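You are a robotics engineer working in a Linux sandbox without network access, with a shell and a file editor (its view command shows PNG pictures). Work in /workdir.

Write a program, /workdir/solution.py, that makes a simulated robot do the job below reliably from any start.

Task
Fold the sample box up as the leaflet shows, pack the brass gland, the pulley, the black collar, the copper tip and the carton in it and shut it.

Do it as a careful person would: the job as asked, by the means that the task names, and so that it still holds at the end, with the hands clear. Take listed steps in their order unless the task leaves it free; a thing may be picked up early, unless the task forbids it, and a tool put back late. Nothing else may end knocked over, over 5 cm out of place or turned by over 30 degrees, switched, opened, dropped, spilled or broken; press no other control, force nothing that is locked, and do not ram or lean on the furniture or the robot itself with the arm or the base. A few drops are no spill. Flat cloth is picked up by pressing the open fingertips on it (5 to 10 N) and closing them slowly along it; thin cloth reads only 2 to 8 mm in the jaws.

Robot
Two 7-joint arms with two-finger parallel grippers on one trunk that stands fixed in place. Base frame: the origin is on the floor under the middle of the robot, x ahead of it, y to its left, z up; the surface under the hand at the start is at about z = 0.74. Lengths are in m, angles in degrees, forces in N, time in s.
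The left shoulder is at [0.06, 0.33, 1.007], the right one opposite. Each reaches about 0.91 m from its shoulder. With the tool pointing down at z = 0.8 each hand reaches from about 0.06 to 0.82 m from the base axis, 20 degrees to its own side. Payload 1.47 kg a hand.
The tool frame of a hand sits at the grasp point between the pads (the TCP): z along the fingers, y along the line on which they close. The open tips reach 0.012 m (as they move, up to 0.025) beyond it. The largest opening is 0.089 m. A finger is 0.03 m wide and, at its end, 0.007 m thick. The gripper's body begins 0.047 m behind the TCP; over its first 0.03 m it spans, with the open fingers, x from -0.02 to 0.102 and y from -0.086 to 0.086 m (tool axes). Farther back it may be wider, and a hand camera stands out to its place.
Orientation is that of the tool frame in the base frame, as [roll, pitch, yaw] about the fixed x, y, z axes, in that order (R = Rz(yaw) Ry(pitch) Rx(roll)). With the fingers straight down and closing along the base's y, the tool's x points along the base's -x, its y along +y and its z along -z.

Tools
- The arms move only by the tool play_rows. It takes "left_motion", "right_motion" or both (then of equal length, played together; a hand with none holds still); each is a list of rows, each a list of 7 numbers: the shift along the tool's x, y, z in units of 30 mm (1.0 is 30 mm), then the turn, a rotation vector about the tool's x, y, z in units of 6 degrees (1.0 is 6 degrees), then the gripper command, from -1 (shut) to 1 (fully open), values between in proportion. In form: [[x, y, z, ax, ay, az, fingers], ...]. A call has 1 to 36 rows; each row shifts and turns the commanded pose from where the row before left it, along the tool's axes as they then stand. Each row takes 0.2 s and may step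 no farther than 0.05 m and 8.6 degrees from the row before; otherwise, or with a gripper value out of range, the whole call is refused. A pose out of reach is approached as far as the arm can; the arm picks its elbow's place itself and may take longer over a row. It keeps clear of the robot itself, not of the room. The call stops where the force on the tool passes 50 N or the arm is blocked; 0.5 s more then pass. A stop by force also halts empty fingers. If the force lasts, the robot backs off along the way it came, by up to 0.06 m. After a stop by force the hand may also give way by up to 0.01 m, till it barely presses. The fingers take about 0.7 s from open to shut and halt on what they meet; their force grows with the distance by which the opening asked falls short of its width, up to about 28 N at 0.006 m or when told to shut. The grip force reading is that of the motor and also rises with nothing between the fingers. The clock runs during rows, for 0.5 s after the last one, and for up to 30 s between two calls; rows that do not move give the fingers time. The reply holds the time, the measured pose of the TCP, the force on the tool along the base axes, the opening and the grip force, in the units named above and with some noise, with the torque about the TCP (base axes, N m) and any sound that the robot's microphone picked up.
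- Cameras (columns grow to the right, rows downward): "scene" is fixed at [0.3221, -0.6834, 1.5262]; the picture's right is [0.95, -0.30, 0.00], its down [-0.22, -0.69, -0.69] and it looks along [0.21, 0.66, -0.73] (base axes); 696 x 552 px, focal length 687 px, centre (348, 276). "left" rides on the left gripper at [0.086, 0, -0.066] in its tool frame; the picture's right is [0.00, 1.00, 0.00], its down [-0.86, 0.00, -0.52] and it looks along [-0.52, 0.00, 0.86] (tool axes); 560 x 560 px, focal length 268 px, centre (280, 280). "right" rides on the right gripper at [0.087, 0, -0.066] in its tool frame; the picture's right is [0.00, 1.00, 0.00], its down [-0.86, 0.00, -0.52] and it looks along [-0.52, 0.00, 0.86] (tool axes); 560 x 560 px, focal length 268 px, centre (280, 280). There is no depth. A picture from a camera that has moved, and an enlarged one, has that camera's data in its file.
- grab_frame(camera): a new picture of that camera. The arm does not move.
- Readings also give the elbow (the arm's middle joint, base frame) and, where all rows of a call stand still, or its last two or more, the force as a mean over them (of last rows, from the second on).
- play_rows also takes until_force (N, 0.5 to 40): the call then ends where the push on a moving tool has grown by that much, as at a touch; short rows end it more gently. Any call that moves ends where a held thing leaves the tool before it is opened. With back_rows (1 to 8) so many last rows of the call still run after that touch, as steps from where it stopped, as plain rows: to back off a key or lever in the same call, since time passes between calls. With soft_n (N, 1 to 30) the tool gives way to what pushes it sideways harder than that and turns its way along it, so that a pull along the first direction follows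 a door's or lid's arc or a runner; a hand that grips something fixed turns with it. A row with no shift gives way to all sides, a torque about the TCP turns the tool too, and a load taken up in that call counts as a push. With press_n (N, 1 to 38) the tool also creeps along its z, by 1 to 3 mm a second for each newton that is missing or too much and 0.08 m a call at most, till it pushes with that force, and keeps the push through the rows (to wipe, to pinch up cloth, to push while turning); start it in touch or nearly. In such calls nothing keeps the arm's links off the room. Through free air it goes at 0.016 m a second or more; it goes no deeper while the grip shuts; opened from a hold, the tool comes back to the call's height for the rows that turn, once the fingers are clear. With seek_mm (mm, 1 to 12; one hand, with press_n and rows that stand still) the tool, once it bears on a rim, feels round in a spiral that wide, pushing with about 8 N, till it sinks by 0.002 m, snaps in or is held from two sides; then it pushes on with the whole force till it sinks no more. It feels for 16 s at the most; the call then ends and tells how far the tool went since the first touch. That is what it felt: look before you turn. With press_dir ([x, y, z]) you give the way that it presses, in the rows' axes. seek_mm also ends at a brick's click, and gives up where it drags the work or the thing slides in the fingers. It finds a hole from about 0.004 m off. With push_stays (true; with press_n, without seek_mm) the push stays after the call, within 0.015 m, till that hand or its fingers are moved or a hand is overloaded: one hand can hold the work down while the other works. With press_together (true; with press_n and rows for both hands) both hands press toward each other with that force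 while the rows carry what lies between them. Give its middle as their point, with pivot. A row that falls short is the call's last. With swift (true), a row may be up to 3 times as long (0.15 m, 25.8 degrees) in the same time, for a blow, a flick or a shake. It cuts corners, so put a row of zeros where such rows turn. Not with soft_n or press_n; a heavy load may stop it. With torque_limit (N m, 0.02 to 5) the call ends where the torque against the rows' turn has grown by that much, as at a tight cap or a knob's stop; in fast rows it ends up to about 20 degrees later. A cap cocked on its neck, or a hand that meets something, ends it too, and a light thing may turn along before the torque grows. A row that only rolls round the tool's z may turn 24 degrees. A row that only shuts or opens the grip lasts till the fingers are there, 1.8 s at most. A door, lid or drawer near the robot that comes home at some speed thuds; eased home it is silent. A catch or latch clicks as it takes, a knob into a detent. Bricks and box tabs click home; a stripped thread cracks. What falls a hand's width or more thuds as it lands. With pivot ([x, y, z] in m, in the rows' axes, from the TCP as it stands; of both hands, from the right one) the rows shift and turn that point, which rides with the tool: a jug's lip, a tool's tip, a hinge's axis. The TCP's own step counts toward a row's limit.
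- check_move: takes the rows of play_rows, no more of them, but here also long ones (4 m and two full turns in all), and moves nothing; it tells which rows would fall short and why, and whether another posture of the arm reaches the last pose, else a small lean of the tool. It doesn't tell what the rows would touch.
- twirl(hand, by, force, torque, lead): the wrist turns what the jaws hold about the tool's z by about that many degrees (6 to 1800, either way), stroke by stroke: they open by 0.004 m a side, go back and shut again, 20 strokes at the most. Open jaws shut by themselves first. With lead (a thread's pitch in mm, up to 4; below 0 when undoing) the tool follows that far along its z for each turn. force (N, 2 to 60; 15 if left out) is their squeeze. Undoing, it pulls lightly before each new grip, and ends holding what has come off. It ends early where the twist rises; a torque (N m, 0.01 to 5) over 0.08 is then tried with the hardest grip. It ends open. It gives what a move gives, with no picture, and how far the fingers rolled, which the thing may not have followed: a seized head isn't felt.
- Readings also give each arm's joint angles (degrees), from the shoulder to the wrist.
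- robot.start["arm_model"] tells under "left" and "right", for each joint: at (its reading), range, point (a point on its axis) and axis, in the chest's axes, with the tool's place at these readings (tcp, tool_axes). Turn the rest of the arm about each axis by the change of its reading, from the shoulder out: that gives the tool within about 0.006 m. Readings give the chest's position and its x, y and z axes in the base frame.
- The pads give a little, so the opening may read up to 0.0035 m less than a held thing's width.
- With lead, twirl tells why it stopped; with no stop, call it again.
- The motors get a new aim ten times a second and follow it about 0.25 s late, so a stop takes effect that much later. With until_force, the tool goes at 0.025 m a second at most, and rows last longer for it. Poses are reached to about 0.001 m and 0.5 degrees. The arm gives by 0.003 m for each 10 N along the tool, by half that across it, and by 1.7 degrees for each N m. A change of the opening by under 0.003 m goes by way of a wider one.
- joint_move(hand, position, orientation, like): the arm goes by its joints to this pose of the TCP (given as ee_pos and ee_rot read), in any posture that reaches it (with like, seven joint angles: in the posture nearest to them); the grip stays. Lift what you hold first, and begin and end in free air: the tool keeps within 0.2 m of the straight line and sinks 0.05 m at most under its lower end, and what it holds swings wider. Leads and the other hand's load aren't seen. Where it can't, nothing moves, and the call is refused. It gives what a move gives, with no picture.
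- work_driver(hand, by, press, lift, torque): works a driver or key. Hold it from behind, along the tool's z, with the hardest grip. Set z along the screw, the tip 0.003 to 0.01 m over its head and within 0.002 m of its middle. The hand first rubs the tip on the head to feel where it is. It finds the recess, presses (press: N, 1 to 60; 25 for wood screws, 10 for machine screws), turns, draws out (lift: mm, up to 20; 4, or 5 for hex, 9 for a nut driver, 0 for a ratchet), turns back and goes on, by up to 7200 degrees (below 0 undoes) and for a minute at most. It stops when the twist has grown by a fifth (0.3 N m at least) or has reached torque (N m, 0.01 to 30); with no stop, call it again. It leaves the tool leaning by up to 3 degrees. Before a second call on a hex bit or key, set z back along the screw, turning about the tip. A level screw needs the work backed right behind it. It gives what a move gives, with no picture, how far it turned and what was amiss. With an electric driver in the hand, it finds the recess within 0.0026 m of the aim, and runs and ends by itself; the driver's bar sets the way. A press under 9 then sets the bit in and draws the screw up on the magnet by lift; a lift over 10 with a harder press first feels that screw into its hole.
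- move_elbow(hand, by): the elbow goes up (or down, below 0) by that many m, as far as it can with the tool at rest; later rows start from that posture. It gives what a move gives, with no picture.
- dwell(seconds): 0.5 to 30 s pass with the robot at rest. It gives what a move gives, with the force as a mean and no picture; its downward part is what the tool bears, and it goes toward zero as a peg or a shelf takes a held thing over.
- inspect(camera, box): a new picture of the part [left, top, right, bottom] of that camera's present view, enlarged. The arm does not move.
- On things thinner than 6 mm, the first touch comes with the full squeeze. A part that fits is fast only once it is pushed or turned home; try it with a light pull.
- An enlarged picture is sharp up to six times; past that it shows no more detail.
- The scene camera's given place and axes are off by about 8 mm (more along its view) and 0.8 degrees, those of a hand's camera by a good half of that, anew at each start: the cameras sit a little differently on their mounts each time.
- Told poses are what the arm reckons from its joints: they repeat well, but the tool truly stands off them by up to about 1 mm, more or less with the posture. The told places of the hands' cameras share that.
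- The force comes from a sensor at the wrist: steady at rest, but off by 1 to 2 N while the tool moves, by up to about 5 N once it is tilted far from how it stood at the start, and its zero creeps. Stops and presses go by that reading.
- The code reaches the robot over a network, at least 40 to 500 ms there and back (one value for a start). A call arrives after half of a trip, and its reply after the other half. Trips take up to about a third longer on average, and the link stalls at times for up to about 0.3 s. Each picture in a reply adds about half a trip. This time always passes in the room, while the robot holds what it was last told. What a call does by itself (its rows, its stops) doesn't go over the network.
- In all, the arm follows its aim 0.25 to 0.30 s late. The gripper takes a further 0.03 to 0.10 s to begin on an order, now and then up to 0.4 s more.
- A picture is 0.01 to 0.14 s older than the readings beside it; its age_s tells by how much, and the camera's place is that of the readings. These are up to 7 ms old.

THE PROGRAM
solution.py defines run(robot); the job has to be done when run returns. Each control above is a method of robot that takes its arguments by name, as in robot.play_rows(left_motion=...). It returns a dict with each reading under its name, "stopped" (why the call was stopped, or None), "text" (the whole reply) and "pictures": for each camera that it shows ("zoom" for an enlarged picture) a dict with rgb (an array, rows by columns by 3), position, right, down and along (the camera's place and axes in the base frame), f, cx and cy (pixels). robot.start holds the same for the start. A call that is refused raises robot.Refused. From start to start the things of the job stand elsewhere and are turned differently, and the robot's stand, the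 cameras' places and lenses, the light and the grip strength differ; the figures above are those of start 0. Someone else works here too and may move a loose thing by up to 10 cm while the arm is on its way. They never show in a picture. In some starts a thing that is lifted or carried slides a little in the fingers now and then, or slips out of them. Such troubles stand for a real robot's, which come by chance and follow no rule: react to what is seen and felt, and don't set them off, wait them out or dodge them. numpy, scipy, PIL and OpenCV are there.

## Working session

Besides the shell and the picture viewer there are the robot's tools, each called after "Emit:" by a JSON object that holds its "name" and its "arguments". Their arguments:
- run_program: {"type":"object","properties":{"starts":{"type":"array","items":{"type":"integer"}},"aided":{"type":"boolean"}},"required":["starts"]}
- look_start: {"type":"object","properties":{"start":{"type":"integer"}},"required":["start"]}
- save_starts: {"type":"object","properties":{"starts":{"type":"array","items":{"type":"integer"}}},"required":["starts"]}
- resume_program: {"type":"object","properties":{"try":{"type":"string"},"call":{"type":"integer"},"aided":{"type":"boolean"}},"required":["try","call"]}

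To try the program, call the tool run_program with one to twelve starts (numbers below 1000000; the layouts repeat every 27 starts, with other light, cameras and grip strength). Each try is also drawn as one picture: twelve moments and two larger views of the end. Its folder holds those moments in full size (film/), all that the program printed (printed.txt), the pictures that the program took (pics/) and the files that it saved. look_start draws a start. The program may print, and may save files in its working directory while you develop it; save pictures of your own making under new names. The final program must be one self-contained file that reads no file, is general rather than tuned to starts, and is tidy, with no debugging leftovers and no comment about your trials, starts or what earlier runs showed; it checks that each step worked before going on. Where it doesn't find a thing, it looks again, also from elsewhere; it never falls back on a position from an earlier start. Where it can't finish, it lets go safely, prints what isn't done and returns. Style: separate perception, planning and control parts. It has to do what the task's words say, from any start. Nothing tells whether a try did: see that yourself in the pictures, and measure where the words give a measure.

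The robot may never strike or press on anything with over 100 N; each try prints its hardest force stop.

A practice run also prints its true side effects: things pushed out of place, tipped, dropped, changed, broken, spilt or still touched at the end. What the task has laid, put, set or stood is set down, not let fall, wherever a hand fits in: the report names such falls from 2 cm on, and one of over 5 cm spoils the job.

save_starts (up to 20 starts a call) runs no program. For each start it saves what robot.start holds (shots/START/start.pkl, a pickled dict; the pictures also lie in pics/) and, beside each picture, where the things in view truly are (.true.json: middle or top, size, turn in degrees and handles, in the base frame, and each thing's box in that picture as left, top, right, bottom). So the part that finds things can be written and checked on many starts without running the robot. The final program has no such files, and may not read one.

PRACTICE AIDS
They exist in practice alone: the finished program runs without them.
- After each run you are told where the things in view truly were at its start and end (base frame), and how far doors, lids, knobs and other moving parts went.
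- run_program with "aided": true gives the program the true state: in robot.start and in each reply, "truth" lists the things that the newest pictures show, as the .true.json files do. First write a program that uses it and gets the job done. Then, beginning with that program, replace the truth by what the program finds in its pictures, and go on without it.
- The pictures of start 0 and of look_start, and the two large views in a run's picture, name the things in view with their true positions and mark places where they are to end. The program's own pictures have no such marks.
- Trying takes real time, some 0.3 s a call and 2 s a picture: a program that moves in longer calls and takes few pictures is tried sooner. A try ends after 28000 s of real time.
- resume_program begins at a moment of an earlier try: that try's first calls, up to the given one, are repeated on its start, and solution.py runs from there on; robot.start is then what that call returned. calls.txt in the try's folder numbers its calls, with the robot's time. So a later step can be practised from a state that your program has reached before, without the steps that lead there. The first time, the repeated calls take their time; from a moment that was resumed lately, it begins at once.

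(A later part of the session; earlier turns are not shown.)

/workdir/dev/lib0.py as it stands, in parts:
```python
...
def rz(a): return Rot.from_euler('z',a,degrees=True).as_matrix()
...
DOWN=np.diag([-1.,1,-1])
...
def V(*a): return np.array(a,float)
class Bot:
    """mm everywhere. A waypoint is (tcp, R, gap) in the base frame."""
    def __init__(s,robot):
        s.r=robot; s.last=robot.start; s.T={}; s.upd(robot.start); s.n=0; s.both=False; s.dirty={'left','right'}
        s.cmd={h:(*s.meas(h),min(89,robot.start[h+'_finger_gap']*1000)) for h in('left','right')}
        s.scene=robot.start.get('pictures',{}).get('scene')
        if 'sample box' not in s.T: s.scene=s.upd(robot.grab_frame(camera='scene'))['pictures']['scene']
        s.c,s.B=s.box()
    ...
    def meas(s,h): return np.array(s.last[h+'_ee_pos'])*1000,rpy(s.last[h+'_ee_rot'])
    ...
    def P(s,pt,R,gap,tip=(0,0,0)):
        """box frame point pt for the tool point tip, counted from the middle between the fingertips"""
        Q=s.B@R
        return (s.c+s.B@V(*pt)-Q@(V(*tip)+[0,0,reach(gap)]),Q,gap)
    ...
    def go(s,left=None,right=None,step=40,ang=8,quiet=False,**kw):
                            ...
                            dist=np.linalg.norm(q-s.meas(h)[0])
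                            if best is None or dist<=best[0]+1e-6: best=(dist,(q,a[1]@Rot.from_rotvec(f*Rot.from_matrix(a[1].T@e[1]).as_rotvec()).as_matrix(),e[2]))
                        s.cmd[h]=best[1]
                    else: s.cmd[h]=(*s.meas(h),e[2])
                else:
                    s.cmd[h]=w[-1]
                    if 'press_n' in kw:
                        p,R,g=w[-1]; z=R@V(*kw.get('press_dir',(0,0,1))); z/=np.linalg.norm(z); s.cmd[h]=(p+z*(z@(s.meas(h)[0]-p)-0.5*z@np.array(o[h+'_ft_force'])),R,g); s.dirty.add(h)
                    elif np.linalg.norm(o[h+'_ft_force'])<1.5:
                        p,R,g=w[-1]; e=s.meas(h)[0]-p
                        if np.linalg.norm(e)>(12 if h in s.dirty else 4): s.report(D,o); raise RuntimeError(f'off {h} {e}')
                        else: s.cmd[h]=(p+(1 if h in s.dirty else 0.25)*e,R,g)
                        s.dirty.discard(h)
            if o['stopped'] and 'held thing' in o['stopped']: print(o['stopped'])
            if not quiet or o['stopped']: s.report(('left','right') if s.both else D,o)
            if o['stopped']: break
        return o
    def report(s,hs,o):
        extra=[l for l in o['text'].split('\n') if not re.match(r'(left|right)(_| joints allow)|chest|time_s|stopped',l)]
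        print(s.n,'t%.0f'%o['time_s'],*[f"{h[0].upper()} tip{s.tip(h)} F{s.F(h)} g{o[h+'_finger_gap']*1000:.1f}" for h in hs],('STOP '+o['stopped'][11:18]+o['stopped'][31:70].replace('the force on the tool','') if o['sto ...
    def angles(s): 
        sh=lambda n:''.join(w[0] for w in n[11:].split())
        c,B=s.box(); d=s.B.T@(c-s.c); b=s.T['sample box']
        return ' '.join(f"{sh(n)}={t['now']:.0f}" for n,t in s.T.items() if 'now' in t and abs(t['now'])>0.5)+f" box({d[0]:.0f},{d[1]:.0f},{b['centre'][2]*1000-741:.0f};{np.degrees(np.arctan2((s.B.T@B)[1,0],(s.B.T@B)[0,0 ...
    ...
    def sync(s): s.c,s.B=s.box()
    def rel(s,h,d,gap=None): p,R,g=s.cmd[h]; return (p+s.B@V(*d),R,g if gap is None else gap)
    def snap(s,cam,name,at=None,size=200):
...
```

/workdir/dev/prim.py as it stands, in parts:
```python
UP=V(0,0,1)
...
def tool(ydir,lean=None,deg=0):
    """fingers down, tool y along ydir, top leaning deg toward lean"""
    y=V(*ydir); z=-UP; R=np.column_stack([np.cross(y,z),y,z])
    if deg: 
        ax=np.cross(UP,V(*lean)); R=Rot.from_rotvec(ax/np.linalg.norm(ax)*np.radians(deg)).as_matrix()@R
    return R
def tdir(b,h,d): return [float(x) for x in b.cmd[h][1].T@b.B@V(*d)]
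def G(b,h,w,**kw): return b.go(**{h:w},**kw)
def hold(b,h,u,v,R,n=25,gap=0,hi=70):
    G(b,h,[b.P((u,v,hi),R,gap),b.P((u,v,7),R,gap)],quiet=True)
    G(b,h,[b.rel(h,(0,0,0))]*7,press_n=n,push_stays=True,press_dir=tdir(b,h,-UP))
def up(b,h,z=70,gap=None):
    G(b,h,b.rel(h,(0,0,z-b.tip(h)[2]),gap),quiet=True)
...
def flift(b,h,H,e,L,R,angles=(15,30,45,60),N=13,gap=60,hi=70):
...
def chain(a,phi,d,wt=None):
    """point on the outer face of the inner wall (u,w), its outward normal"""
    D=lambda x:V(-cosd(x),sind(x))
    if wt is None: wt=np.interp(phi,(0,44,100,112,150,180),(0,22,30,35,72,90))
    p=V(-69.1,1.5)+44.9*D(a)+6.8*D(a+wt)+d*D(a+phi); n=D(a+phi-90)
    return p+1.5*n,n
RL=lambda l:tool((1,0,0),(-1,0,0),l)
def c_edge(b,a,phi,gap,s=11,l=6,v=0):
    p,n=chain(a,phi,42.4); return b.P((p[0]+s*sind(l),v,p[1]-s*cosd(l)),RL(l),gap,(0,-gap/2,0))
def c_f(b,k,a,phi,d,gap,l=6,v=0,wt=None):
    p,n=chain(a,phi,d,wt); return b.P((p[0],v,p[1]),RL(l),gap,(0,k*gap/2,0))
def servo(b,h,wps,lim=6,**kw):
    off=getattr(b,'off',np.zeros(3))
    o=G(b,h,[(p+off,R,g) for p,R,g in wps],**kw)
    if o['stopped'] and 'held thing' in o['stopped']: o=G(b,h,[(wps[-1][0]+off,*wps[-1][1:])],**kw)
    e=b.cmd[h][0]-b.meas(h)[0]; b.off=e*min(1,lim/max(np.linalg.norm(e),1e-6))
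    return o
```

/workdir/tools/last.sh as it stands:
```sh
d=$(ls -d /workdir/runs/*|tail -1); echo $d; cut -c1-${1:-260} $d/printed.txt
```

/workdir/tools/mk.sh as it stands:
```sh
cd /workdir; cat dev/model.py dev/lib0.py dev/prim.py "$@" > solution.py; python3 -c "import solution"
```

Emit:
{"name": "run_program", "arguments": {"starts": [11], "aided": true}}

```text
start 11: the program ran to its end; ended at 161 s after 97 calls; force stops 0; side effects: sample box is still touched; sample box inner is still touched; picture: runs/024_start11/film.png
truly, at the start (base frame, m): sample box middle [0.503, 0.021, 0.741], turned -101.0 degrees; brass gland middle [0.526, 0.219, 0.753], turned -54.0 degrees; sample box inside top [0.505, 0.021, 0.743], turned -101.0 degrees; pulley middle [0.592, 0.441, 0.75], turned -177.0 degrees; black collar middle [0.609, 0.279, 0.749], turned 46.0 degrees; copper tip middle [0.416, -0.266, 0.755], turned 46.0 degrees; carton middle [0.558, -0.275, 0.751], turned 36.0 degrees; sample box right side middle [0.483, -0.086, 0.741], turned to 0.0 degrees (shut 90.0, open 0.0); sample box right front ear middle [0.39, -0.069, 0.741], turned to -0.0 degrees (shut 90.0, open 0.0); sample box right back ear middle [0.572, -0.103, 0.741], turned to 0.0 degrees (shut 90.0, open 0.0); sample box left front ear middle [0.43, 0.146, 0.741], turned to -0.0 degrees (shut 90.0, open 0.0); sample box left side middle [0.523, 0.128, 0.741], turned to 0.0 degrees (shut 90.0, open 0.0); sample box front wall middle [0.413, 0.038, 0.741], turned to -0.0 degrees (shut 90.0, open 0.0); sample box wall top middle [0.387, 0.043, 0.741], turned to -0.0 degrees (shut 90.0, open 0.0); sample box inner wall middle [0.362, 0.047, 0.741], turned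 to 0.0 degrees (shut 90.0, open 0.0); sample box back wall middle [0.593, 0.004, 0.741], turned to -0.0 degrees (shut 90.0, open 0.0)
truly, at the end (base frame, m): sample box middle [0.519, 0.021, 0.741], turned -102.0 degrees; brass gland middle [0.526, 0.219, 0.753], turned -54.0 degrees; sample box inside top [0.521, 0.021, 0.743], turned -102.0 degrees; pulley middle [0.592, 0.441, 0.75], turned -177.0 degrees; black collar middle [0.609, 0.279, 0.749], turned 46.0 degrees; copper tip middle [0.416, -0.266, 0.755], turned 46.0 degrees; carton middle [0.558, -0.275, 0.751], turned 36.0 degrees; sample box wall top middle [0.454, 0.035, 0.79], turned to 24.4 degrees (shut 90.0, open 0.0); sample box inner wall middle [0.463, 0.033, 0.772], turned to 134.0 degrees (shut 90.0, open 0.0); sample box front wall middle [0.452, 0.035, 0.764], turned to 90.6 degrees (shut 90.0, open 0.0); sample box left back ear middle [0.605, 0.067, 0.764], turned to 70.0 degrees (shut 90.0, open 0.0); sample box left front ear middle [0.467, 0.091, 0.764], turned to 89.9 degrees (shut 90.0, open 0.0); sample box right front ear middle [0.443, -0.023, 0.764], turned to 89.9 degrees (shut 90.0, open 0.0); sample box back wall middle [0.609, 0.002, 0.741], turned to 0.3 degrees (shut 90.0, open 0.0); sample box left side middle [0.537, 0.106, 0.764], turned to 89.6 degrees (shut 90.0, open 0.0); sample box right back ear middle [0.579, -0.056, 0.764], turned to 70.8 degrees (shut 90.0, open 0.0)
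truly, parts that move: sample box right side turns from 90 (shut) to 0 (open) degrees: 0 at the start, 0 to 145.1 on the way, 73.8 at the end; sample box right front ear turns from 90 (shut) to 0 (open) degrees: -0 at the start, -23 to 132.3 on the way, 89.9 at the end; sample box right back ear turns from 90 (shut) to 0 (open) degrees: 0 at the start, -23 to 140.2 on the way, 70.8 at the end; sample box left front ear turns from 90 (shut) to 0 (open) degrees: -0 at the start, -28.2 to 132.1 on the way, 89.9 at the end; sample box left side turns from 90 (shut) to 0 (open) degrees: 0 at the start, 0 to 147.3 on the way, 89.6 at the end; sample box front wall turns from 90 (shut) to 0 (open) degrees: -0 at the start, -0.1 to 90.6 on the way, 90.6 at the end; sample box wall top turns from 90 (shut) to 0 (open) degrees: -0 at the start, -0 to 24.8 on the way, 24.4 at the end; sample box inner wall turns from 90 (shut) to 0 (open) degrees: 0 at the start, 0 to 134.2 on the way, 134 at the end
 rbe=71 box(2,-2,0;1,0)
79 t138 R tip[-95.8  -0.4  53.2] F[-3.4 -0.2 -0.2] g30.2  iw=50 lbe=70 wt=20 fw=24 ls=74 lfe=66 rfe=66 rbe=71 box(3,-1,0;1,0)
80 t139 R tip[-81.8  -0.   61.6] F[-3.9 -1.7  2.5] g24.8  iw=54 lbe=70 wt=22 fw=38 ls=74 lfe=67 rfe=67 rbe=71 box(3,-1,0;1,0)
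81 t140 R tip[-63.4   0.4  63.2] F[-3.2 -0.7  3.1] g24.8  iw=62 lbe=70 wt=25 fw=51 ls=69 lfe=72 rfe=72 rbe=71 box(3,-1,0;1,0)
82 t141 R tip[-44.3   0.5  61.4] F[-2.3 -1.4  8.7] g24.8  iw=68 lbe=70 wt=24 fw=68 ls=70 lfe=90 rfe=90 rbe=71 box(3,-1,0;1,0)
83 t143 R tip[-31.9   0.8  51.6] F[ 0.9 -0.3  9.3] g26.6  iw=66 lbe=70 wt=23 fw=89 ls=75 lfe=119 rfe=120 rbe=71 box(3,-1,0;1,0)
85 t145 R tip[-37.7   1.2  57.8] F[ 6.7 -0.2 20.7] g0.0  iw=76 lbe=70 wt=21 fw=76 ls=75 lfe=101 rfe=101 rbe=71 box(3,-1,0;1,0)
stopped in row 1 (right hand): the held thing left the tool; the commanded pose is now the measured one
86 t147 R tip[-44.    0.9  61.4] F[-0.5  0.1  2.3] g0.0 STOP row 1 (the held thing left the tool; the comma iw=76 lbe=70 wt=20 fw=70 ls=76 lfe=88 rfe=88 rbe=71 box(3,-1,0;1,0)
87 t148 R tip[-43.2   0.8  60.1] F[ 3.2  0.  12.2] g0.0  iw=78 lbe=70 wt=20 fw=71 ls=76 lfe=89 rfe=89 rbe=71 box(3,-1,0;1,0)
88 t151 R tip[-68.4   0.7  57.2] F[1.9 1.1 8. ] g49.0  iw=82 lbe=70 wt=19 fw=71 ls=78 lfe=90 rfe=90 rbe=71 box(3,-1,0;1,0)
90 t153 R tip[-63.3   0.4  48.1] F[2.4 0.9 7.9] g38.5  iw=95 wt=20 lbe=70 fw=71 ls=85 lfe=87 rfe=87 rbe=71 box(3,-1,0;1,0)
91 t154 R tip[-60.1   0.4  39.7] F[5.3 2.  6.3] g37.1  iw=104 wt=20 lbe=70 fw=76 lfe=88 ls=89 rfe=88 rbe=71 box(3,-1,0;1,0)
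92 t156 R tip[-58.8   0.3  37.2] F[ 6.5  0.7 15.2] g35.3  iw=109 wt=18 lbe=70 fw=78 lfe=89 ls=90 rfe=89 rbe=71 box(3,-1,0;1,0)
93 t157 R tip[-57.6   0.4  35.4] F[ 4.8 -4.  24.5] g33.1  wt=10 iw=118 lbe=70 fw=80 lfe=89 ls=90 rfe=89 rbe=71 box(3,-1,0;1,0)
stopped in row 1 (right hand): the held thing left the tool; the commanded pose is now the measured one
94 t158 R tip[-59.5  -0.5  19.8] F[2.9 0.4 1.5] g24.8 STOP row 1 (the held thing left the tool; the comma wt=22 iw=132 fw=90 lbe=70 lfe=90 rfe=90 ls=90 rbe=71 box(3,-1,0;-0,0)
stopped in row 1 (right hand): the held thing left the tool; the commanded pose is now the measured one
95 t159 R tip[-57.8  -0.5  21.3] F[2.6 0.7 0.6] g24.8 STOP row 1 (the held thing left the tool; the comma wt=21 iw=129 fw=89 lbe=70 lfe=90 rfe=90 ls=90 rbe=71 box(3,-1,0;-0,0)
96 t161 R tip[-60.   -1.   20.1] F[ 9.8  1.5 -0.1] g20.9  wt=24 iw=134 fw=91 lbe=70 lfe=90 rfe=90 ls=90 rbe=71 box(2,-2,0;-0,0)
```

```bash
cd /workdir && sh tools/last.sh 150 | grep -v STOP | head -60 | tail -42
```

```text
32 t54 L tip[ 1.7 71.4 44.3] F[-2.2  7.2  8.8] g61.9  rs=77 ls=68 rbe=-8 rfe=-8 box(1,0,0;-0,0)
33 t56 L tip[  0.  100.   15.2] F[-0.  -0.3 -0.1] g60.1  ls=31 rs=77 rbe=-8 rfe=-8 box(1,0,0;-0,0)
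34 t59 L tip[ 0.7 49.1 30.5] F[-1.3  1.7  3.4] g25.9  rs=77 ls=134 rbe=-8 rfe=-8 box(1,0,0;-0,0)
35 t62 L tip[ 1.1 43.6 24.2] F[-5.8  8.1 13.1] g26.6  rs=77 ls=147 lbe=-28 lfe=-28 rbe=-8 rfe=-8 box(1,0,0;-0,0)
36 t64 L tip[ 0.5 98.2 30.9] F[ 0.  -0.2 -0.1] g25.6  ls=77 rs=77 lbe=-10 rbe=-8 lfe=-10 rfe=-8 box(1,0,0;-0,0)
39 t70 L tip[-47.3  45.8  27.3] F[-0.3 -0.5  0.4] g0.0  lfe=132 rs=77 ls=79 rbe=-8 rfe=-8 box(0,0,0;0,0)
41 t73 L tip[-108.5   70.3   71.8] F[ 0.  -0.1 -0.1] g0.0  rs=77 lfe=67 rbe=-8 rfe=-8 ls=75 box(1,0,0;0,0)
43 t79 L tip[43.4 51.8 27.2] F[ 0.5 -0.2  0.2] g0.0  lbe=139 rs=77 ls=77 rbe=-8 rfe=-8 lfe=66 box(1,0,0;-0,0)
45 t82 L tip[102.   66.1  72.1] F[ 0.4 -0.1 -0.2] g0.0  rs=77 lbe=70 rbe=-8 rfe=-8 ls=74 box(1,0,0;-0,0)
49 t88 L tip[ 1.4 49.2  2.3] F[-4.4  2.8 14.9] g0.0  ls=74 lbe=70 lfe=66 rs=77 rfe=-8 rbe=-8 box(2,-1,0;-0,0)
51 t94 R tip[-47.  -45.1  26.8] F[-0.7 -0.1  0.3] g0.0  rfe=132 ls=74 rs=79 lbe=70 lfe=66 box(0,0,0;0,0)
53 t97 R tip[-109.2  -70.1   72. ] F[-0.2 -0.1  0.1] g0.0  ls=74 rfe=67 lbe=70 lfe=66 rs=74 box(0,0,0;0,0)
55 t103 R tip[ 42.9 -51.8  27.1] F[-0.1 -0.   0.4] g0.0  rbe=140 ls=74 rs=76 lbe=70 lfe=66 rfe=67 box(0,0,0;0,0)
57 t106 R tip[101.8 -66.2  71.7] F[-0.3 -0.5 -0.1] g0.0  ls=74 rbe=71 lbe=70 lfe=66 rs=74 box(0,0,0;0,0)
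61 t114 L tip[32.4 -1.6  2.5] F[-8.6  4.8 29.6] g0.0  lbe=70 rbe=71 ls=74 rs=74 lfe=66 box(2,-1,0;0,0)
66 t121 R tip[-129.7    0.2    3.3] F[-9.1 -1.3  2.8] g61.6  lbe=70 rbe=71 lfe=66 rfe=66 ls=74 box(3,-0,0;-0,0)
  edge at [-159.5    0.1    0.6]
67 t122 R tip[-126.8    0.1   13.9] F[-10.5  -0.3   0.3] g61.6  iw=4 wt=4 fw=2 lbe=70 rbe=71 lfe=66 rfe=66 ls=74 box(4,-1,0;-0,0)
68 t124 R tip[-122.2    0.3   24.2] F[-12.3  -1.1   2.2] g61.9  iw=11 wt=11 fw=2 lbe=70 rbe=71 lfe=66 rfe=66 ls=74 box(5,-1,0;-0,0)
69 t125 R tip[-113.2    0.1   35.9] F[-11.8  -2.4   5.8] g62.3  iw=26 wt=19 lbe=70 rbe=71 lfe=66 rfe=66 ls=74 box(6,-1,0;-0,0)
70 t127 R tip[-101.2    0.3   44.5] F[-8.3 -3.1  8.3] g61.6  iw=47 wt=18 lbe=70 rbe=71 lfe=66 rfe=66 ls=74 box(6,-1,0;-0,0)
71 t128 R tip[-138.3   -0.4   41.4] F[-0.1 -0.1 -0.5] g59.8  iw=19 wt=5 lbe=70 rbe=71 ls=74 rs=74 rfe=66 box(6,-1,0;-0,0)
74 t132 L tip[50.1 40.3  4.8] F[-6.7  3.7 23.9] g0.0  lbe=70 iw=19 wt=5 ls=74 rfe=66 lfe=66 rbe=71 box(-2,5,0;-1,0)
75 t133 R tip[-129.5    0.3   10.8] F[-0.   0.2 -0.6] g59.8  iw=19 wt=5 lbe=70 ls=74 lfe=66 rfe=66 rbe=71 box(1,0,0;-0,0)
76 t135 R tip[-113.5   -0.1   36.3] F[-3.9  0.   0.8] g60.5  iw=35 lbe=70 wt=14 fw=6 ls=74 lfe=66 rfe=66 rbe=71 box(1,-1,0;0,0)
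77 t136 R tip[-100.7    0.7   42.9] F[-3.9 -0.2  1.3] g51.1  lbe=70 iw=50 wt=19 fw=8 ls=74 lfe=66 rfe=66 rbe=71 box(2,-1,0;0,0)
78 t137 R tip[-99.8  -0.2  44.9] F[-2.9  0.5 -0.7] g40.7  iw=50 lbe=70 wt=20 fw=14 ls=74 lfe=66 rfe=66 rbe=71 box(2,-2,0;1,0)
79 t138 R tip[-95.8  -0.4  53.2] F[-3.4 -0.2 -0.2] g30.2  iw=50 lbe=70 wt=20 fw=24 ls=74 lfe=66 rfe=66 rbe=71 box(3,-1,0;1,0)
80 t139 R tip[-81.8  -0.   61.6] F[-3.9 -1.7  2.5] g24.8  iw=54 lbe=70 wt=22 fw=38 ls=74 lfe=67 rfe=67 rbe=71 box(3,-1,0;1,0)
81 t140 R tip[-63.4   0.4  63.2] F[-3.2 -0.7  3.1] g24.8  iw=62 lbe=70 wt=25 fw=51 ls=69 lfe=72 rfe=72 rbe=71 box(3,-1,0;1,0)
82 t141 R tip[-44.3   0.5  61.4] F[-2.3 -1.4  8.7] g24.8  iw=68 lbe=70 wt=24 fw=68 ls=70 lfe=90 rfe=90 rbe=71 box(3,-1,0;1,0)
83 t143 R tip[-31.9   0.8  51.6] F[ 0.9 -0.3  9.3] g26.6  iw=66 lbe=70 wt=23 fw=89 ls=75 lfe=119 rfe=120 rbe=71 box(3,-1,0;1,0)
85 t145 R tip[-37.7   1.2  57.8] F[ 6.7 -0.2 20.7] g0.0  iw=76 lbe=70 wt=21 fw=76 ls=75 lfe=101 rfe=101 rbe=71 box(3,-1,0;1,0)
stopped in row 1 (right hand): the held thing left the tool; the commanded pose is now the measured one
87 t148 R tip[-43.2   0.8  60.1] F[ 3.2  0.  12.2] g0.0  iw=78 lbe=70 wt=20 fw=71 ls=76 lfe=89 rfe=89 rbe=71 box(3,-1,0;1,0)
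88 t151 R tip[-68.4   0.7  57.2] F[1.9 1.1 8. ] g49.0  iw=82 lbe=70 wt=19 fw=71 ls=78 lfe=90 rfe=90 rbe=71 box(3,-1,0;1,0)
90 t153 R tip[-63.3   0.4  48.1] F[2.4 0.9 7.9] g38.5  iw=95 wt=20 lbe=70 fw=71 ls=85 lfe=87 rfe=87 rbe=71 box(3,-1,0;1,0)
91 t154 R tip[-60.1   0.4  39.7] F[5.3 2.  6.3] g37.1  iw=104 wt=20 lbe=70 fw=76 lfe=88 ls=89 rfe=88 rbe=71 box(3,-1,0;1,0)
92 t156 R tip[-58.8   0.3  37.2] F[ 6.5  0.7 15.2] g35.3  iw=109 wt=18 lbe=70 fw=78 lfe=89 ls=90 rfe=89 rbe=71 box(3,-1,0;1,0)
93 t157 R tip[-57.6   0.4  35.4] F[ 4.8 -4.  24.5] g33.1  wt=10 iw=118 lbe=70 fw=80 lfe=89 ls=90 rfe=89 rbe=71 box(3,-1,0;1,0)
stopped in row 1 (right hand): the held thing left the tool; the commanded pose is now the measured one
stopped in row 1 (right hand): the held thing left the tool; the commanded pose is now the measured one
```

```bash
cd /workdir && cat > dev/e9.py <<'EOF'
def run(robot):
    b=Bot(robot); h='right'; R=RL(0)
    for g in (17,13,9,5,0):
        G(b,h,[b.P((-70.6+max(g,10)/2,0,17),R,g)]*3)
    b.snap('scene','g0',(-40,0,30),200)
    G(b,h,[b.P((-65.6,0,17),R,g) for g in (0,10,20,30,30)])
    G(b,h,[b.P((-65.6,0,80),R,30)])
    up(b,'left',80)
    b.go(left=(V(380,400,1000),DOWN,89),right=(V(330,-480,1000),DOWN,89),quiet=True)
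    b.snap('scene','g1',(-20,0,30),200); print(b.angles())
EOF
sh tools/mk.sh dev/e9.py
```

```text
(no output)
```

Emit:
{"name": "resume_program", "arguments": {"try": "024_start11", "call": 97, "aided": true}}

```text
start 11: the program crashed; ended at 174 s after 10 calls; force stops 0; side effects: none; picture: runs/025_start11/film.png
truly, at the start (base frame, m): sample box middle [0.503, 0.021, 0.741], turned -101.0 degrees; brass gland middle [0.526, 0.219, 0.753], turned -54.0 degrees; sample box inside top [0.505, 0.021, 0.743], turned -101.0 degrees; pulley middle [0.592, 0.441, 0.75], turned -177.0 degrees; black collar middle [0.609, 0.279, 0.749], turned 46.0 degrees; copper tip middle [0.416, -0.266, 0.755], turned 46.0 degrees; carton middle [0.558, -0.275, 0.751], turned 36.0 degrees; sample box right side middle [0.483, -0.086, 0.741], turned to 0.0 degrees (shut 90.0, open 0.0); sample box right front ear middle [0.39, -0.069, 0.741], turned to -0.0 degrees (shut 90.0, open 0.0); sample box right back ear middle [0.572, -0.103, 0.741], turned to 0.0 degrees (shut 90.0, open 0.0); sample box left front ear middle [0.43, 0.146, 0.741], turned to -0.0 degrees (shut 90.0, open 0.0); sample box left side middle [0.523, 0.128, 0.741], turned to 0.0 degrees (shut 90.0, open 0.0); sample box front wall middle [0.413, 0.038, 0.741], turned to -0.0 degrees (shut 90.0, open 0.0); sample box wall top middle [0.387, 0.043, 0.741], turned to -0.0 degrees (shut 90.0, open 0.0); sample box inner wall middle [0.362, 0.047, 0.741], turned to 0.0 degrees (shut 90.0, open 0.0); sample box back wall middle [0.593, 0.004, 0.741], turned to -0.0 degrees (shut 90.0, open 0.0)
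truly, at the end (base frame, m): sample box middle [0.517, 0.022, 0.741], turned -102.0 degrees; brass gland middle [0.526, 0.219, 0.753], turned -54.0 degrees; sample box inside top [0.519, 0.021, 0.743], turned -102.0 degrees; pulley middle [0.592, 0.441, 0.75], turned -177.0 degrees; black collar middle [0.609, 0.279, 0.749], turned 46.0 degrees; copper tip middle [0.416, -0.266, 0.755], turned 46.0 degrees; carton middle [0.558, -0.275, 0.751], turned 36.0 degrees; sample box inner wall middle [0.44, 0.038, 0.792], turned to 76.6 degrees (shut 90.0, open 0.0); sample box wall top middle [0.421, 0.043, 0.78], turned to 27.8 degrees (shut 90.0, open 0.0); sample box left back ear middle [0.605, 0.073, 0.769], turned to 69.9 degrees (shut 90.0, open 0.0); sample box front wall middle [0.436, 0.039, 0.759], turned to 50.7 degrees (shut 90.0, open 0.0); sample box left side middle [0.537, 0.111, 0.764], turned to 77.3 degrees (shut 90.0, open 0.0); sample box left front ear middle [0.461, 0.1, 0.77], turned to 77.1 degrees (shut 90.0, open 0.0); sample box right front ear middle [0.433, -0.026, 0.77], turned to 76.7 degrees (shut 90.0, open 0.0); sample box back wall middle [0.607, 0.002, 0.742], turned to 0.3 degrees (shut 90.0, open 0.0); sample box right back ear middle [0.575, -0.061, 0.769], turned to 70.7 degrees (shut 90.0, open 0.0)
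truly, parts that move: sample box right side turns from 90 (shut) to 0 (open) degrees: 0 at the start, 0 to 145.1 on the way, 73.8 at the end; sample box right front ear turns from 90 (shut) to 0 (open) degrees: -0 at the start, -23 to 132.3 on the way, 76.7 at the end; sample box right back ear turns from 90 (shut) to 0 (open) degrees: 0 at the start, -23 to 140.2 on the way, 70.7 at the end; sample box left front ear turns from 90 (shut) to 0 (open) degrees: -0 at the start, -28.2 to 132.1 on the way, 77.1 at the end; sample box left side turns from 90 (shut) to 0 (open) degrees: 0 at the start, 0 to 147.3 on the way, 77.3 at the end; sample box front wall turns from 90 (shut) to 0 (open) degrees: -0 at the start, -0.1 to 90.7 on the way, 50.7 at the end; sample box wall top turns from 90 (shut) to 0 (open) degrees: -0 at the start, -0 to 57.6 on the way, 27.8 at the end; sample box inner wall turns from 90 (shut) to 0 (open) degrees: 0 at the start, 0 to 134.2 on the way, 76.6 at the end
1 t162 R tip[-62.2   0.5  19.3] F[ 7.6 -0.3  5.3] g18.0  wt=28 iw=133 fw=91 lbe=70 lfe=90 rfe=90 ls=90 rbe=71 box(0,0,0;0,0)
2 t164 R tip[-62.4   0.6  18.6] F[11.7  2.1  1.4] g15.8  wt=32 iw=131 fw=91 lbe=70 lfe=90 rfe=90 ls=90 rbe=71 box(0,0,0;0,0)
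3 t165 R tip[-64.5   0.6  17.3] F[12.1  1.6 -0.2] g13.3  wt=42 iw=128 fw=91 lbe=70 lfe=90 rfe=90 ls=90 rbe=71 box(-1,-0,0;-0,0)
4 t167 R tip[-65.9   0.6  16.3] F[ 9.9  1.8 -0.5] g10.8  wt=52 iw=124 fw=91 lbe=70 lfe=90 rfe=90 ls=90 rbe=71 box(-1,-0,0;-0,0)
5 t168 R tip[-66.9   0.8  15.5] F[ 8.8  1.9 -0.1] g9.4  wt=57 iw=122 fw=91 lbe=70 lfe=90 rfe=90 ls=90 rbe=71 box(-1,-0,0;-0,0)
7 t171 R tip[-72.6   0.7  14.7] F[ 2.6 -0.2  0.8] g29.9  wt=48 iw=122 fw=90 lbe=70 lfe=90 rfe=90 ls=90 rbe=71 box(-1,-0,0;-0,0)
8 t172 R tip[-72.    0.9  77. ] F[-0.  -0.4 -0.4] g29.5  lbe=70 iw=77 wt=28 ls=77 fw=51 lfe=77 rfe=77 rbe=71 box(-1,-0,0;-0,0)
9 t174 L tip[48.1 38.3 64.6] F[0.1 0.  0. ] g0.0  iw=77 wt=28 lbe=70 fw=51 ls=77 lfe=77 rfe=77 rbe=71 box(-2,1,0;-0,0)
Traceback (most recent call last):
  File "solution.py", line 241, in run
    up(b,'left',80)
    ~~^^^^^^^^^^^^^
  File "solution.py", line 172, in up
    G(b,h,b.rel(h,(0,0,z-b.tip(h)[2]),gap),quiet=True)
    ~^^^^^^^^^^^^^^^^^^^^^^^^^^^^^^^^^^^^^^^^^^^^^^^^^
  File "solution.py", line 167, in G
    def G(b,h,w,**kw): return b.go(**{h:w},**kw)
                              ~~~~^^^^^^^^^^^^^^
  File "solution.py", line 125, in go
    if np.linalg.norm(e)>(12 if h in s.dirty else 4): s.report(D,o); raise RuntimeError(f'off {h} {e}')
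                                                                     ^^^^^^^^^^^^^^^^^^^^^^^^^^^^^^^^^^
RuntimeError: off left [ -2.4   2.8 -15.6]
```

```bash
cd /workdir && python3 - <<'EOF'
s=open('dev/lib0.py').read()
s=s.replace("if np.linalg.norm(e)>(12 if h in s.dirty else 4): s.report","if np.linalg.norm(e)>(25 if h in s.dirty else 4): s.report")
s=s.replace("""        s.scene=robot.start.get""","""        for h in s.cmd:
            F=np.array(robot.start[h+'_ft_force']); s.cmd[h]=(s.cmd[h][0]-0.6*F,*s.cmd[h][1:])
        s.scene=robot.start.get""")
open('dev/lib0.py','w').write(s)
EOF
cat > dev/e9.py <<'EOF'
def run(robot):
    b=Bot(robot); h='right'; R=RL(0)
    for g in (15,8,0):
        G(b,h,[b.P((-70.6+max(g,10)/2,0,21),R,g)]*3)
    for k in range(4):
        G(b,h,[b.rel(h,(0,0,-4),0)]*2)
    for g in (4,7):
        G(b,h,[b.rel(h,(0,0,0),g)]*3)
    b.snap('scene','g0',(-40,0,30),200)
    G(b,h,[b.P((-65.6,0,12),R,g) for g in (10,20,30,30)])
    G(b,h,[b.P((-65.6,0,80),R,30)])
    up(b,'left',80)
    b.go(left=(V(380,400,1000),DOWN,89),right=(V(330,-480,1000),DOWN,89),quiet=True)
    b.snap('scene','g1',(-20,0,30),200); print(b.angles())
EOF
sh tools/mk.sh dev/e9.py
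```

```text
(no output)
```

Emit:
{"name": "resume_program", "arguments": {"try": "024_start11", "call": 97, "aided": true}}

```text
start 11: the program crashed; ended at 177 s after 13 calls; force stops 0; side effects: sample box is still touched; picture: runs/026_start11/film.png
truly, at the start (base frame, m): sample box middle [0.503, 0.021, 0.741], turned -101.0 degrees; brass gland middle [0.526, 0.219, 0.753], turned -54.0 degrees; sample box inside top [0.505, 0.021, 0.743], turned -101.0 degrees; pulley middle [0.592, 0.441, 0.75], turned -177.0 degrees; black collar middle [0.609, 0.279, 0.749], turned 46.0 degrees; copper tip middle [0.416, -0.266, 0.755], turned 46.0 degrees; carton middle [0.558, -0.275, 0.751], turned 36.0 degrees; sample box right side middle [0.483, -0.086, 0.741], turned to 0.0 degrees (shut 90.0, open 0.0); sample box right front ear middle [0.39, -0.069, 0.741], turned to -0.0 degrees (shut 90.0, open 0.0); sample box right back ear middle [0.572, -0.103, 0.741], turned to 0.0 degrees (shut 90.0, open 0.0); sample box left front ear middle [0.43, 0.146, 0.741], turned to -0.0 degrees (shut 90.0, open 0.0); sample box left side middle [0.523, 0.128, 0.741], turned to 0.0 degrees (shut 90.0, open 0.0); sample box front wall middle [0.413, 0.038, 0.741], turned to -0.0 degrees (shut 90.0, open 0.0); sample box wall top middle [0.387, 0.043, 0.741], turned to -0.0 degrees (shut 90.0, open 0.0); sample box inner wall middle [0.362, 0.047, 0.741], turned to 0.0 degrees (shut 90.0, open 0.0); sample box back wall middle [0.593, 0.004, 0.741], turned to -0.0 degrees (shut 90.0, open 0.0)
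truly, at the end (base frame, m): sample box middle [0.52, 0.021, 0.741], turned -102.0 degrees; brass gland middle [0.526, 0.219, 0.753], turned -54.0 degrees; sample box inside top [0.521, 0.021, 0.743], turned -102.0 degrees; pulley middle [0.592, 0.441, 0.75], turned -177.0 degrees; copper tip middle [0.416, -0.266, 0.755], turned 46.0 degrees; carton middle [0.558, -0.275, 0.751], turned 36.0 degrees; sample box left back ear middle [0.606, 0.072, 0.768], turned to 69.9 degrees (shut 90.0, open 0.0); sample box inner wall middle [0.444, 0.037, 0.792], turned to 74.9 degrees (shut 90.0, open 0.0); sample box wall top middle [0.424, 0.041, 0.78], turned to 31.8 degrees (shut 90.0, open 0.0); sample box back wall middle [0.609, 0.002, 0.742], turned to 0.4 degrees (shut 90.0, open 0.0); sample box front wall middle [0.438, 0.038, 0.759], turned to 51.0 degrees (shut 90.0, open 0.0); sample box left side middle [0.538, 0.11, 0.764], turned to 78.6 degrees (shut 90.0, open 0.0); sample box left front ear middle [0.463, 0.098, 0.769], turned to 78.2 degrees (shut 90.0, open 0.0); sample box right front ear middle [0.436, -0.026, 0.769], turned to 78.2 degrees (shut 90.0, open 0.0); sample box right back ear middle [0.578, -0.06, 0.768], turned to 70.7 degrees (shut 90.0, open 0.0); sample box right side middle [0.501, -0.068, 0.764], turned to 78.6 degrees (shut 90.0, open 0.0)
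truly, parts that move: sample box right side turns from 90 (shut) to 0 (open) degrees: 0 at the start, 0 to 90.5 on the way, 78.6 at the end; sample box right front ear turns from 90 (shut) to 0 (open) degrees: -0 at the start, -0 to 90 on the way, 78.2 at the end; sample box right back ear turns from 90 (shut) to 0 (open) degrees: 0 at the start, 0 to 70.8 on the way, 70.7 at the end; sample box left front ear turns from 90 (shut) to 0 (open) degrees: -0 at the start, -0 to 90 on the way, 78.2 at the end; sample box left side turns from 90 (shut) to 0 (open) degrees: 0 at the start, 0 to 90.5 on the way, 78.6 at the end; sample box front wall turns from 90 (shut) to 0 (open) degrees: -0 at the start, -0 to 90.7 on the way, 51 at the end; sample box wall top turns from 90 (shut) to 0 (open) degrees: -0 at the start, -0 to 59.4 on the way, 31.8 at the end; sample box inner wall turns from 90 (shut) to 0 (open) degrees: 0 at the start, 0 to 134.1 on the way, 74.9 at the end
1 t162 R tip[-61.4   0.6  19.8] F[ 3.6 -1.2  1.4] g17.6  wt=27 iw=133 fw=90 lbe=70 lfe=90 rfe=90 ls=90 rbe=71 rs=90 box(0,0,0;-0,0)
2 t163 R tip[-62.5   0.7  19.8] F[5.1 0.  1.2] g15.1  wt=33 iw=131 fw=91 lbe=70 lfe=90 rfe=90 ls=90 rbe=71 rs=90 box(0,0,0;-0,0)
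3 t165 R tip[-63.2   0.7  19.6] F[ 3.8 -1.2  3.3] g14.0  wt=38 iw=129 fw=91 lbe=70 lfe=90 rfe=90 ls=90 rbe=71 rs=90 box(0,0,0;-0,0)
4 t166 R tip[-64.6   0.7  18.3] F[-0.4 -4.   8.9] g11.2  wt=48 iw=126 fw=91 lbe=70 lfe=90 rfe=90 ls=90 rbe=71 rs=90 box(0,0,0;-0,0)
5 t167 R tip[-65.6   0.7  17.2] F[-3.7 -6.9 15.8] g9.4  wt=57 iw=122 fw=91 lbe=70 lfe=90 rfe=90 ls=90 rbe=71 rs=90 box(0,0,0;-0,0)
6 t168 R tip[-65.4   0.9  17. ] F[-6.2 -9.5 23.5] g9.4  wt=58 iw=121 fw=91 lbe=70 lfe=90 rfe=90 ls=90 rbe=71 rs=90 box(0,0,0;-0,0)
7 t170 R tip[-65.3   1.2  16.5] F[ -8.5 -11.5  30.1] g9.4  wt=59 iw=120 fw=91 lbe=70 lfe=90 rfe=90 ls=90 rbe=71 rs=90 box(0,0,0;-0,0)
8 t172 R tip[-65.1   1.2  16.6] F[-1.9  0.2 -0.4] g9.4  wt=59 iw=120 fw=91 lbe=70 lfe=90 rfe=90 ls=90 rbe=71 rs=90 box(0,0,0;0,0)
9 t173 R tip[-65.    1.1  16.6] F[ 0.6  0.4 -0.3] g9.4  wt=59 iw=120 fw=91 lbe=70 lfe=90 rfe=90 ls=90 rbe=71 rs=90 box(1,0,0;0,0)
11 t175 R tip[-65.7   1.8   1. ] F[ 1.5 -0.7  6.6] g30.2  fw=90 iw=122 wt=50 lbe=70 lfe=90 rfe=90 ls=90 rbe=71 rs=89 box(1,0,0;0,0)
12 t177 R tip[-66.9   0.9  64.4] F[-0.2 -0.4 -0.6] g29.5  lbe=70 iw=75 wt=32 fw=51 ls=79 lfe=78 rfe=78 rbe=71 rs=79 box(1,0,0;0,0)
Traceback (most recent call last):
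  File "solution.py", line 246, in run
    G(b,h,[b.P((-65.6,0,80),R,30)])
    ~^^^^^^^^^^^^^^^^^^^^^^^^^^^^^^
  File "solution.py", line 169, in G
    def G(b,h,w,**kw): return b.go(**{h:w},**kw)
                              ~~~~^^^^^^^^^^^^^^
  File "solution.py", line 127, in go
    if np.linalg.norm(e)>(25 if h in s.dirty else 4): s.report(D,o); raise RuntimeError(f'off {h} {e}')
                                                                     ^^^^^^^^^^^^^^^^^^^^^^^^^^^^^^^^^^
RuntimeError: off right [ -0.8   1.1 -15.6]
```

```bash
cd /workdir && python3 - <<'EOF'
s=open('dev/lib0.py').read()
a=s.index("                    elif np.linalg.norm(o[h+'_ft_force'])<1.5:"); z=s.index("            if o['stopped'] and 'held thing'")
s=s[:a]+"""                    else:
                        p,R,g=w[-1]; F=np.array(o[h+'_ft_force']); f=np.linalg.norm(F); e=s.meas(h)[0]-0.6*F*(f>1.2)-p
                        if re.search('out of reach|would meet|short',o['text']): s.report(D,o); raise RuntimeError(f'off {h} {e}')
                        if f<1.2: s.cmd[h]=(p+(1 if np.linalg.norm(e)>1.2 else 0.25)*e,R,g)
                        elif np.linalg.norm(e)>3+0.4*f: print('   resync',e); s.cmd[h]=(p+e,R,g)
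                        if f<1.2 and np.linalg.norm(e)>4: print('   off',h,e)
"""+s[z:]
open('dev/lib0.py','w').write(s)
EOF
cat > dev/e9.py <<'EOF'
def run(robot):
    b=Bot(robot); h='right'; w=c_edge(b,0,24,60); b.off=np.zeros(3)
    G(b,h,[(w[0]-b.B@V(8,0,0),*w[1:]),w])
    servo(b,h,[c_edge(b,p/16,p,60) for p in (32,40,48,56)])
    servo(b,h,[c_edge(b,p/16,p,50) for p in (64,72,78)])
    for a,p in ((4,80),(10,88),(20,95),(35,100),(50,106),(63,112),(73,118)):
        servo(b,h,[c_f(b,-1,a,p,18,34,wt=p-55)],lim=8)
    b.snap('scene','g0',(-40,0,30),260)
EOF
sh tools/mk.sh dev/e9.py
```

```text
(no output)
```

Emit:
{"name": "resume_program", "arguments": {"try": "024_start11", "call": 74, "aided": true}}

```text
start 11: the program ran to its end; ended at 143 s after 12 calls; force stops 0; side effects: sample box is still touched; sample box inner is still touched; picture: runs/027_start11/film.png
truly, at the start (base frame, m): sample box middle [0.503, 0.021, 0.741], turned -101.0 degrees; brass gland middle [0.526, 0.219, 0.753], turned -54.0 degrees; sample box inside top [0.505, 0.021, 0.743], turned -101.0 degrees; pulley middle [0.592, 0.441, 0.75], turned -177.0 degrees; black collar middle [0.609, 0.279, 0.749], turned 46.0 degrees; copper tip middle [0.416, -0.266, 0.755], turned 46.0 degrees; carton middle [0.558, -0.275, 0.751], turned 36.0 degrees; sample box right side middle [0.483, -0.086, 0.741], turned to 0.0 degrees (shut 90.0, open 0.0); sample box right front ear middle [0.39, -0.069, 0.741], turned to -0.0 degrees (shut 90.0, open 0.0); sample box right back ear middle [0.572, -0.103, 0.741], turned to 0.0 degrees (shut 90.0, open 0.0); sample box left front ear middle [0.43, 0.146, 0.741], turned to -0.0 degrees (shut 90.0, open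 0.0); sample box left side middle [0.523, 0.128, 0.741], turned to 0.0 degrees (shut 90.0, open 0.0); sample box front wall middle [0.413, 0.038, 0.741], turned to -0.0 degrees (shut 90.0, open 0.0); sample box wall top middle [0.387, 0.043, 0.741], turned to -0.0 degrees (shut 90.0, open 0.0); sample box inner wall middle [0.362, 0.047, 0.741], turned to 0.0 degrees (shut 90.0, open 0.0); sample box back wall middle [0.593, 0.004, 0.741], turned to -0.0 degrees (shut 90.0, open 0.0)
truly, at the end (base frame, m): sample box middle [0.521, 0.021, 0.741], turned -101.0 degrees; brass gland middle [0.526, 0.219, 0.753], turned -54.0 degrees; sample box inside top [0.523, 0.021, 0.743], turned -101.0 degrees; pulley middle [0.592, 0.441, 0.75], turned -177.0 degrees; black collar middle [0.609, 0.279, 0.749], turned 46.0 degrees; copper tip middle [0.416, -0.266, 0.755], turned 46.0 degrees; carton middle [0.558, -0.275, 0.751], turned 36.0 degrees; sample box inner wall middle [0.476, 0.03, 0.796], turned to 49.8 degrees (shut 90.0, open 0.0); sample box left back ear middle [0.608, 0.075, 0.77], turned to 70.0 degrees (shut 90.0, open 0.0); sample box wall top middle [0.452, 0.035, 0.789], turned to 34.8 degrees (shut 90.0, open 0.0); sample box front wall middle [0.452, 0.035, 0.764], turned to 86.6 degrees (shut 90.0, open 0.0); sample box back wall middle [0.611, 0.003, 0.741], turned to 0.3 degrees (shut 90.0, open 0.0); sample box left side middle [0.539, 0.112, 0.763], turned to 73.2 degrees (shut 90.0, open 0.0); sample box left front ear middle [0.48, 0.098, 0.771], turned to 112.2 degrees (shut 90.0, open 0.0); sample box right front ear middle [0.454, -0.035, 0.771], turned to 112.2 degrees (shut 90.0, open 0.0); sample box right back ear middle [0.58, -0.062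, 0.77], turned to 70.8 degrees (shut 90.0, open 0.0)
truly, parts that move: sample box right side turns from 90 (shut) to 0 (open) degrees: 0 at the start, 0 to 145.1 on the way, 73.8 at the end; sample box right front ear turns from 90 (shut) to 0 (open) degrees: -0 at the start, -23 to 132.3 on the way, 112.2 at the end; sample box right back ear turns from 90 (shut) to 0 (open) degrees: 0 at the start, -23 to 140.2 on the way, 70.8 at the end; sample box left front ear turns from 90 (shut) to 0 (open) degrees: -0 at the start, -28.2 to 132.1 on the way, 112.2 at the end; sample box left side turns from 90 (shut) to 0 (open) degrees: 0 at the start, 0 to 147.3 on the way, 73.2 at the end; sample box front wall turns from 90 (shut) to 0 (open) degrees: -0 at the start, -0.1 to 86.6 on the way, 86.6 at the end; sample box wall top turns from 90 (shut) to 0 (open) degrees: -0 at the start, -0 to 34.9 on the way, 34.8 at the end; sample box inner wall turns from 90 (shut) to 0 (open) degrees: 0 at the start, 0 to 59.4 on the way, 49.8 at the end
1 t133 R tip[-128.9    0.1   10.1] F[-0.7  0.1 -0.6] g59.8  iw=19 wt=5 lbe=70 ls=74 lfe=66 rfe=66 rbe=71 box(1,0,0;-0,0)
2 t135 R tip[-112.7    0.2   35.5] F[-3.1 -0.4  0. ] g60.5  iw=36 lbe=70 wt=14 fw=6 ls=74 lfe=66 rfe=66 rbe=71 box(1,-1,0;0,0)
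3 t136 R tip[-100.8    0.    43.6] F[-4.  -0.3  1.1] g50.8  lbe=70 iw=49 wt=19 fw=10 ls=74 lfe=66 rfe=66 rbe=71 box(2,-1,0;0,0)
4 t138 R tip[-105.8    0.7   27.7] F[-2.4  0.6  0.2] g34.6  iw=51 lbe=70 wt=19 fw=9 ls=74 lfe=66 rfe=66 rbe=71 box(2,-1,0;0,0)
5 t138 R tip[-101.5   -0.4   32.2] F[-3.3  0.3 -0.5] g34.6  iw=50 lbe=70 wt=19 fw=14 ls=74 lfe=66 rfe=66 rbe=71 box(3,-1,0;1,0)
6 t139 R tip[-93.1  -0.4  42. ] F[-6.6 -1.9  1.6] g35.3  iw=49 lbe=70 wt=20 fw=25 ls=74 lfe=66 rfe=66 rbe=71 box(3,-1,0;1,0)
7 t140 R tip[-78.4   0.3  51.5] F[-6.7 -2.1  4.7] g35.3  iw=54 lbe=70 wt=24 fw=40 ls=73 lfe=67 rfe=67 rbe=71 box(4,-1,0;0,0)
8 t141 R tip[-63.1   0.1  55.5] F[-5.7 -2.8  8.2] g35.3  iw=59 lbe=70 wt=31 fw=53 ls=70 lfe=73 rfe=73 rbe=71 box(4,-1,0;1,0)
9 t142 R tip[-49.1   0.2  56.5] F[-4.1 -2.7 13.4] g35.3  iw=58 lbe=70 wt=35 fw=69 ls=70 lfe=95 rfe=95 rbe=71 box(4,-1,0;1,0)
10 t143 R tip[-39.9   0.7  51.5] F[-1.6 -3.8 17. ] g40.0  iw=50 lbe=70 wt=35 fw=86 ls=73 lfe=112 rfe=112 rbe=71 box(4,-1,0;1,0)
```

```bash
cd /workdir && python3 - <<'EOF'
s=open('dev/prim.py').read()
s=s.replace("RL=lambda l:tool((1,0,0),(-1,0,0),l)","RL=lambda l:tool((-1,0,0),(-1,0,0),l)")
s=s.replace("RL(l),gap,(0,-gap/2,0))","RL(l),gap,(0,gap/2,0))").replace("RL(l),gap,(0,k*gap/2,0))","RL(l),gap,(0,-k*gap/2,0))")
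s=s.replace("s=11,l=6,v=0","s=11,l=6,v=-15").replace("l=6,v=0,wt=None","l=6,v=-15,wt=None").replace("(0,44,100,112,150,180),(0,22,30,35,72,90)","(0,44,100,150,180),(0,20,24,26,58)")
open('dev/prim.py','w').write(s)
EOF
cat > dev/e9.py <<'EOF'
def spin(b,h,pt,yaws,gap):
    return [b.P(pt,rz(y)@DOWN,gap) for y in yaws]
def frontlift(b):
    RH=tool((0,-1,0),(1,0.5,0),10); v=-10
    RP=RL(6)
    b.go(left=spin(b,'left',(30,150,120),(0,90,179),0),right=spin(b,'right',(-100,-170,130),(0,-90,-180,-270),60),ang=23,quiet=True)
    b.go(left=[b.P((30,v,70),RH,0)],right=[b.P((-140,v,90),RP,60)],quiet=True)
    hold(b,'left',30,v,RH,30); b.sync()
    h='right'; H=(-117.4,v,1.5); e=V(-1,0,0); L=45.8
    flift(b,h,H,e,L,RP,angles=(15,30,45,60),N=12)
    G(b,h,[b.rel(h,e*42)]); b.sync()
    up(b,'left',20); RH=tool((0,-1,0),(0.3,1,0),14)
    hold(b,'left',42,42,RH,25,hi=20); b.sync()
def roll(b):
    h='right'; w=c_edge(b,0,24,60); b.off=np.zeros(3)
    G(b,h,[(w[0]-b.B@V(8,0,0),*w[1:]),w])
    servo(b,h,[c_edge(b,p/16,p,60) for p in (32,40,48,56)])
    servo(b,h,[c_edge(b,p/16,p,50) for p in (64,72,78)])
    for a,p in ((10,80),(20,83),(35,88),(50,97),(63,108),(73,118)):
        servo(b,h,[c_f(b,-1,a,p,30,max(24,50-a))])
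    servo(b,h,[c_f(b,-1,73,118,30,g) for g in (20,16,12,8,4,0,0)])
    servo(b,h,[c_f(b,1,75,98,30,0,0)])
    servo(b,h,[c_f(b,1,75,98,30,g,0) for g in (4,8,12,16,20,24,28,32,36,40,44,48,52,52)])
    for a,p,u1 in ((76,115,-94),(78,130,-94),(82,142,-92),(88,150,-80),(90,158,-72),(90,168,-70.6)):
        q,n=chain(a,p,31)
        servo(b,h,[c_f(b,1,a,p,31,q[0]-u1,0)])
    R=RL(0)
    for g,w in ((12,19),(6,17),(0,13),(0,10)):
        G(b,h,[b.P((-65.8,-15,w),R,g)]*3)
    G(b,h,[b.rel(h,(0,0,0),10.5)]*3)
    up(b,'left',80); RH=tool((0,-1,0),(0,1,0),15)
    G(b,'left',[b.P((-64,66,80),RH,0),b.P((-64,66,56),RH,0)])
    for N in (10,20,30):
        G(b,'left',[b.rel('left',(0,0,0))]*7,press_n=N,press_dir=tdir(b,'left',-UP))
    up(b,'left',80)
    G(b,h,[b.rel(h,(0,0,0),30)]*3); up(b,h,90)
    b.snap('scene','g2',(-40,0,30),260)
def run(robot):
    b=Bot(robot); frontlift(b); roll(b)
EOF
sh tools/mk.sh dev/e9.py; sed -n 56,61p runs/024_start11/calls.txt
```

```text
56 104.8 s play_rows
57 105.9 s play_rows
58 107.0 s play_rows
59 111.1 s play_rows
60 112.4 s play_rows
61 114.5 s play_rows
```

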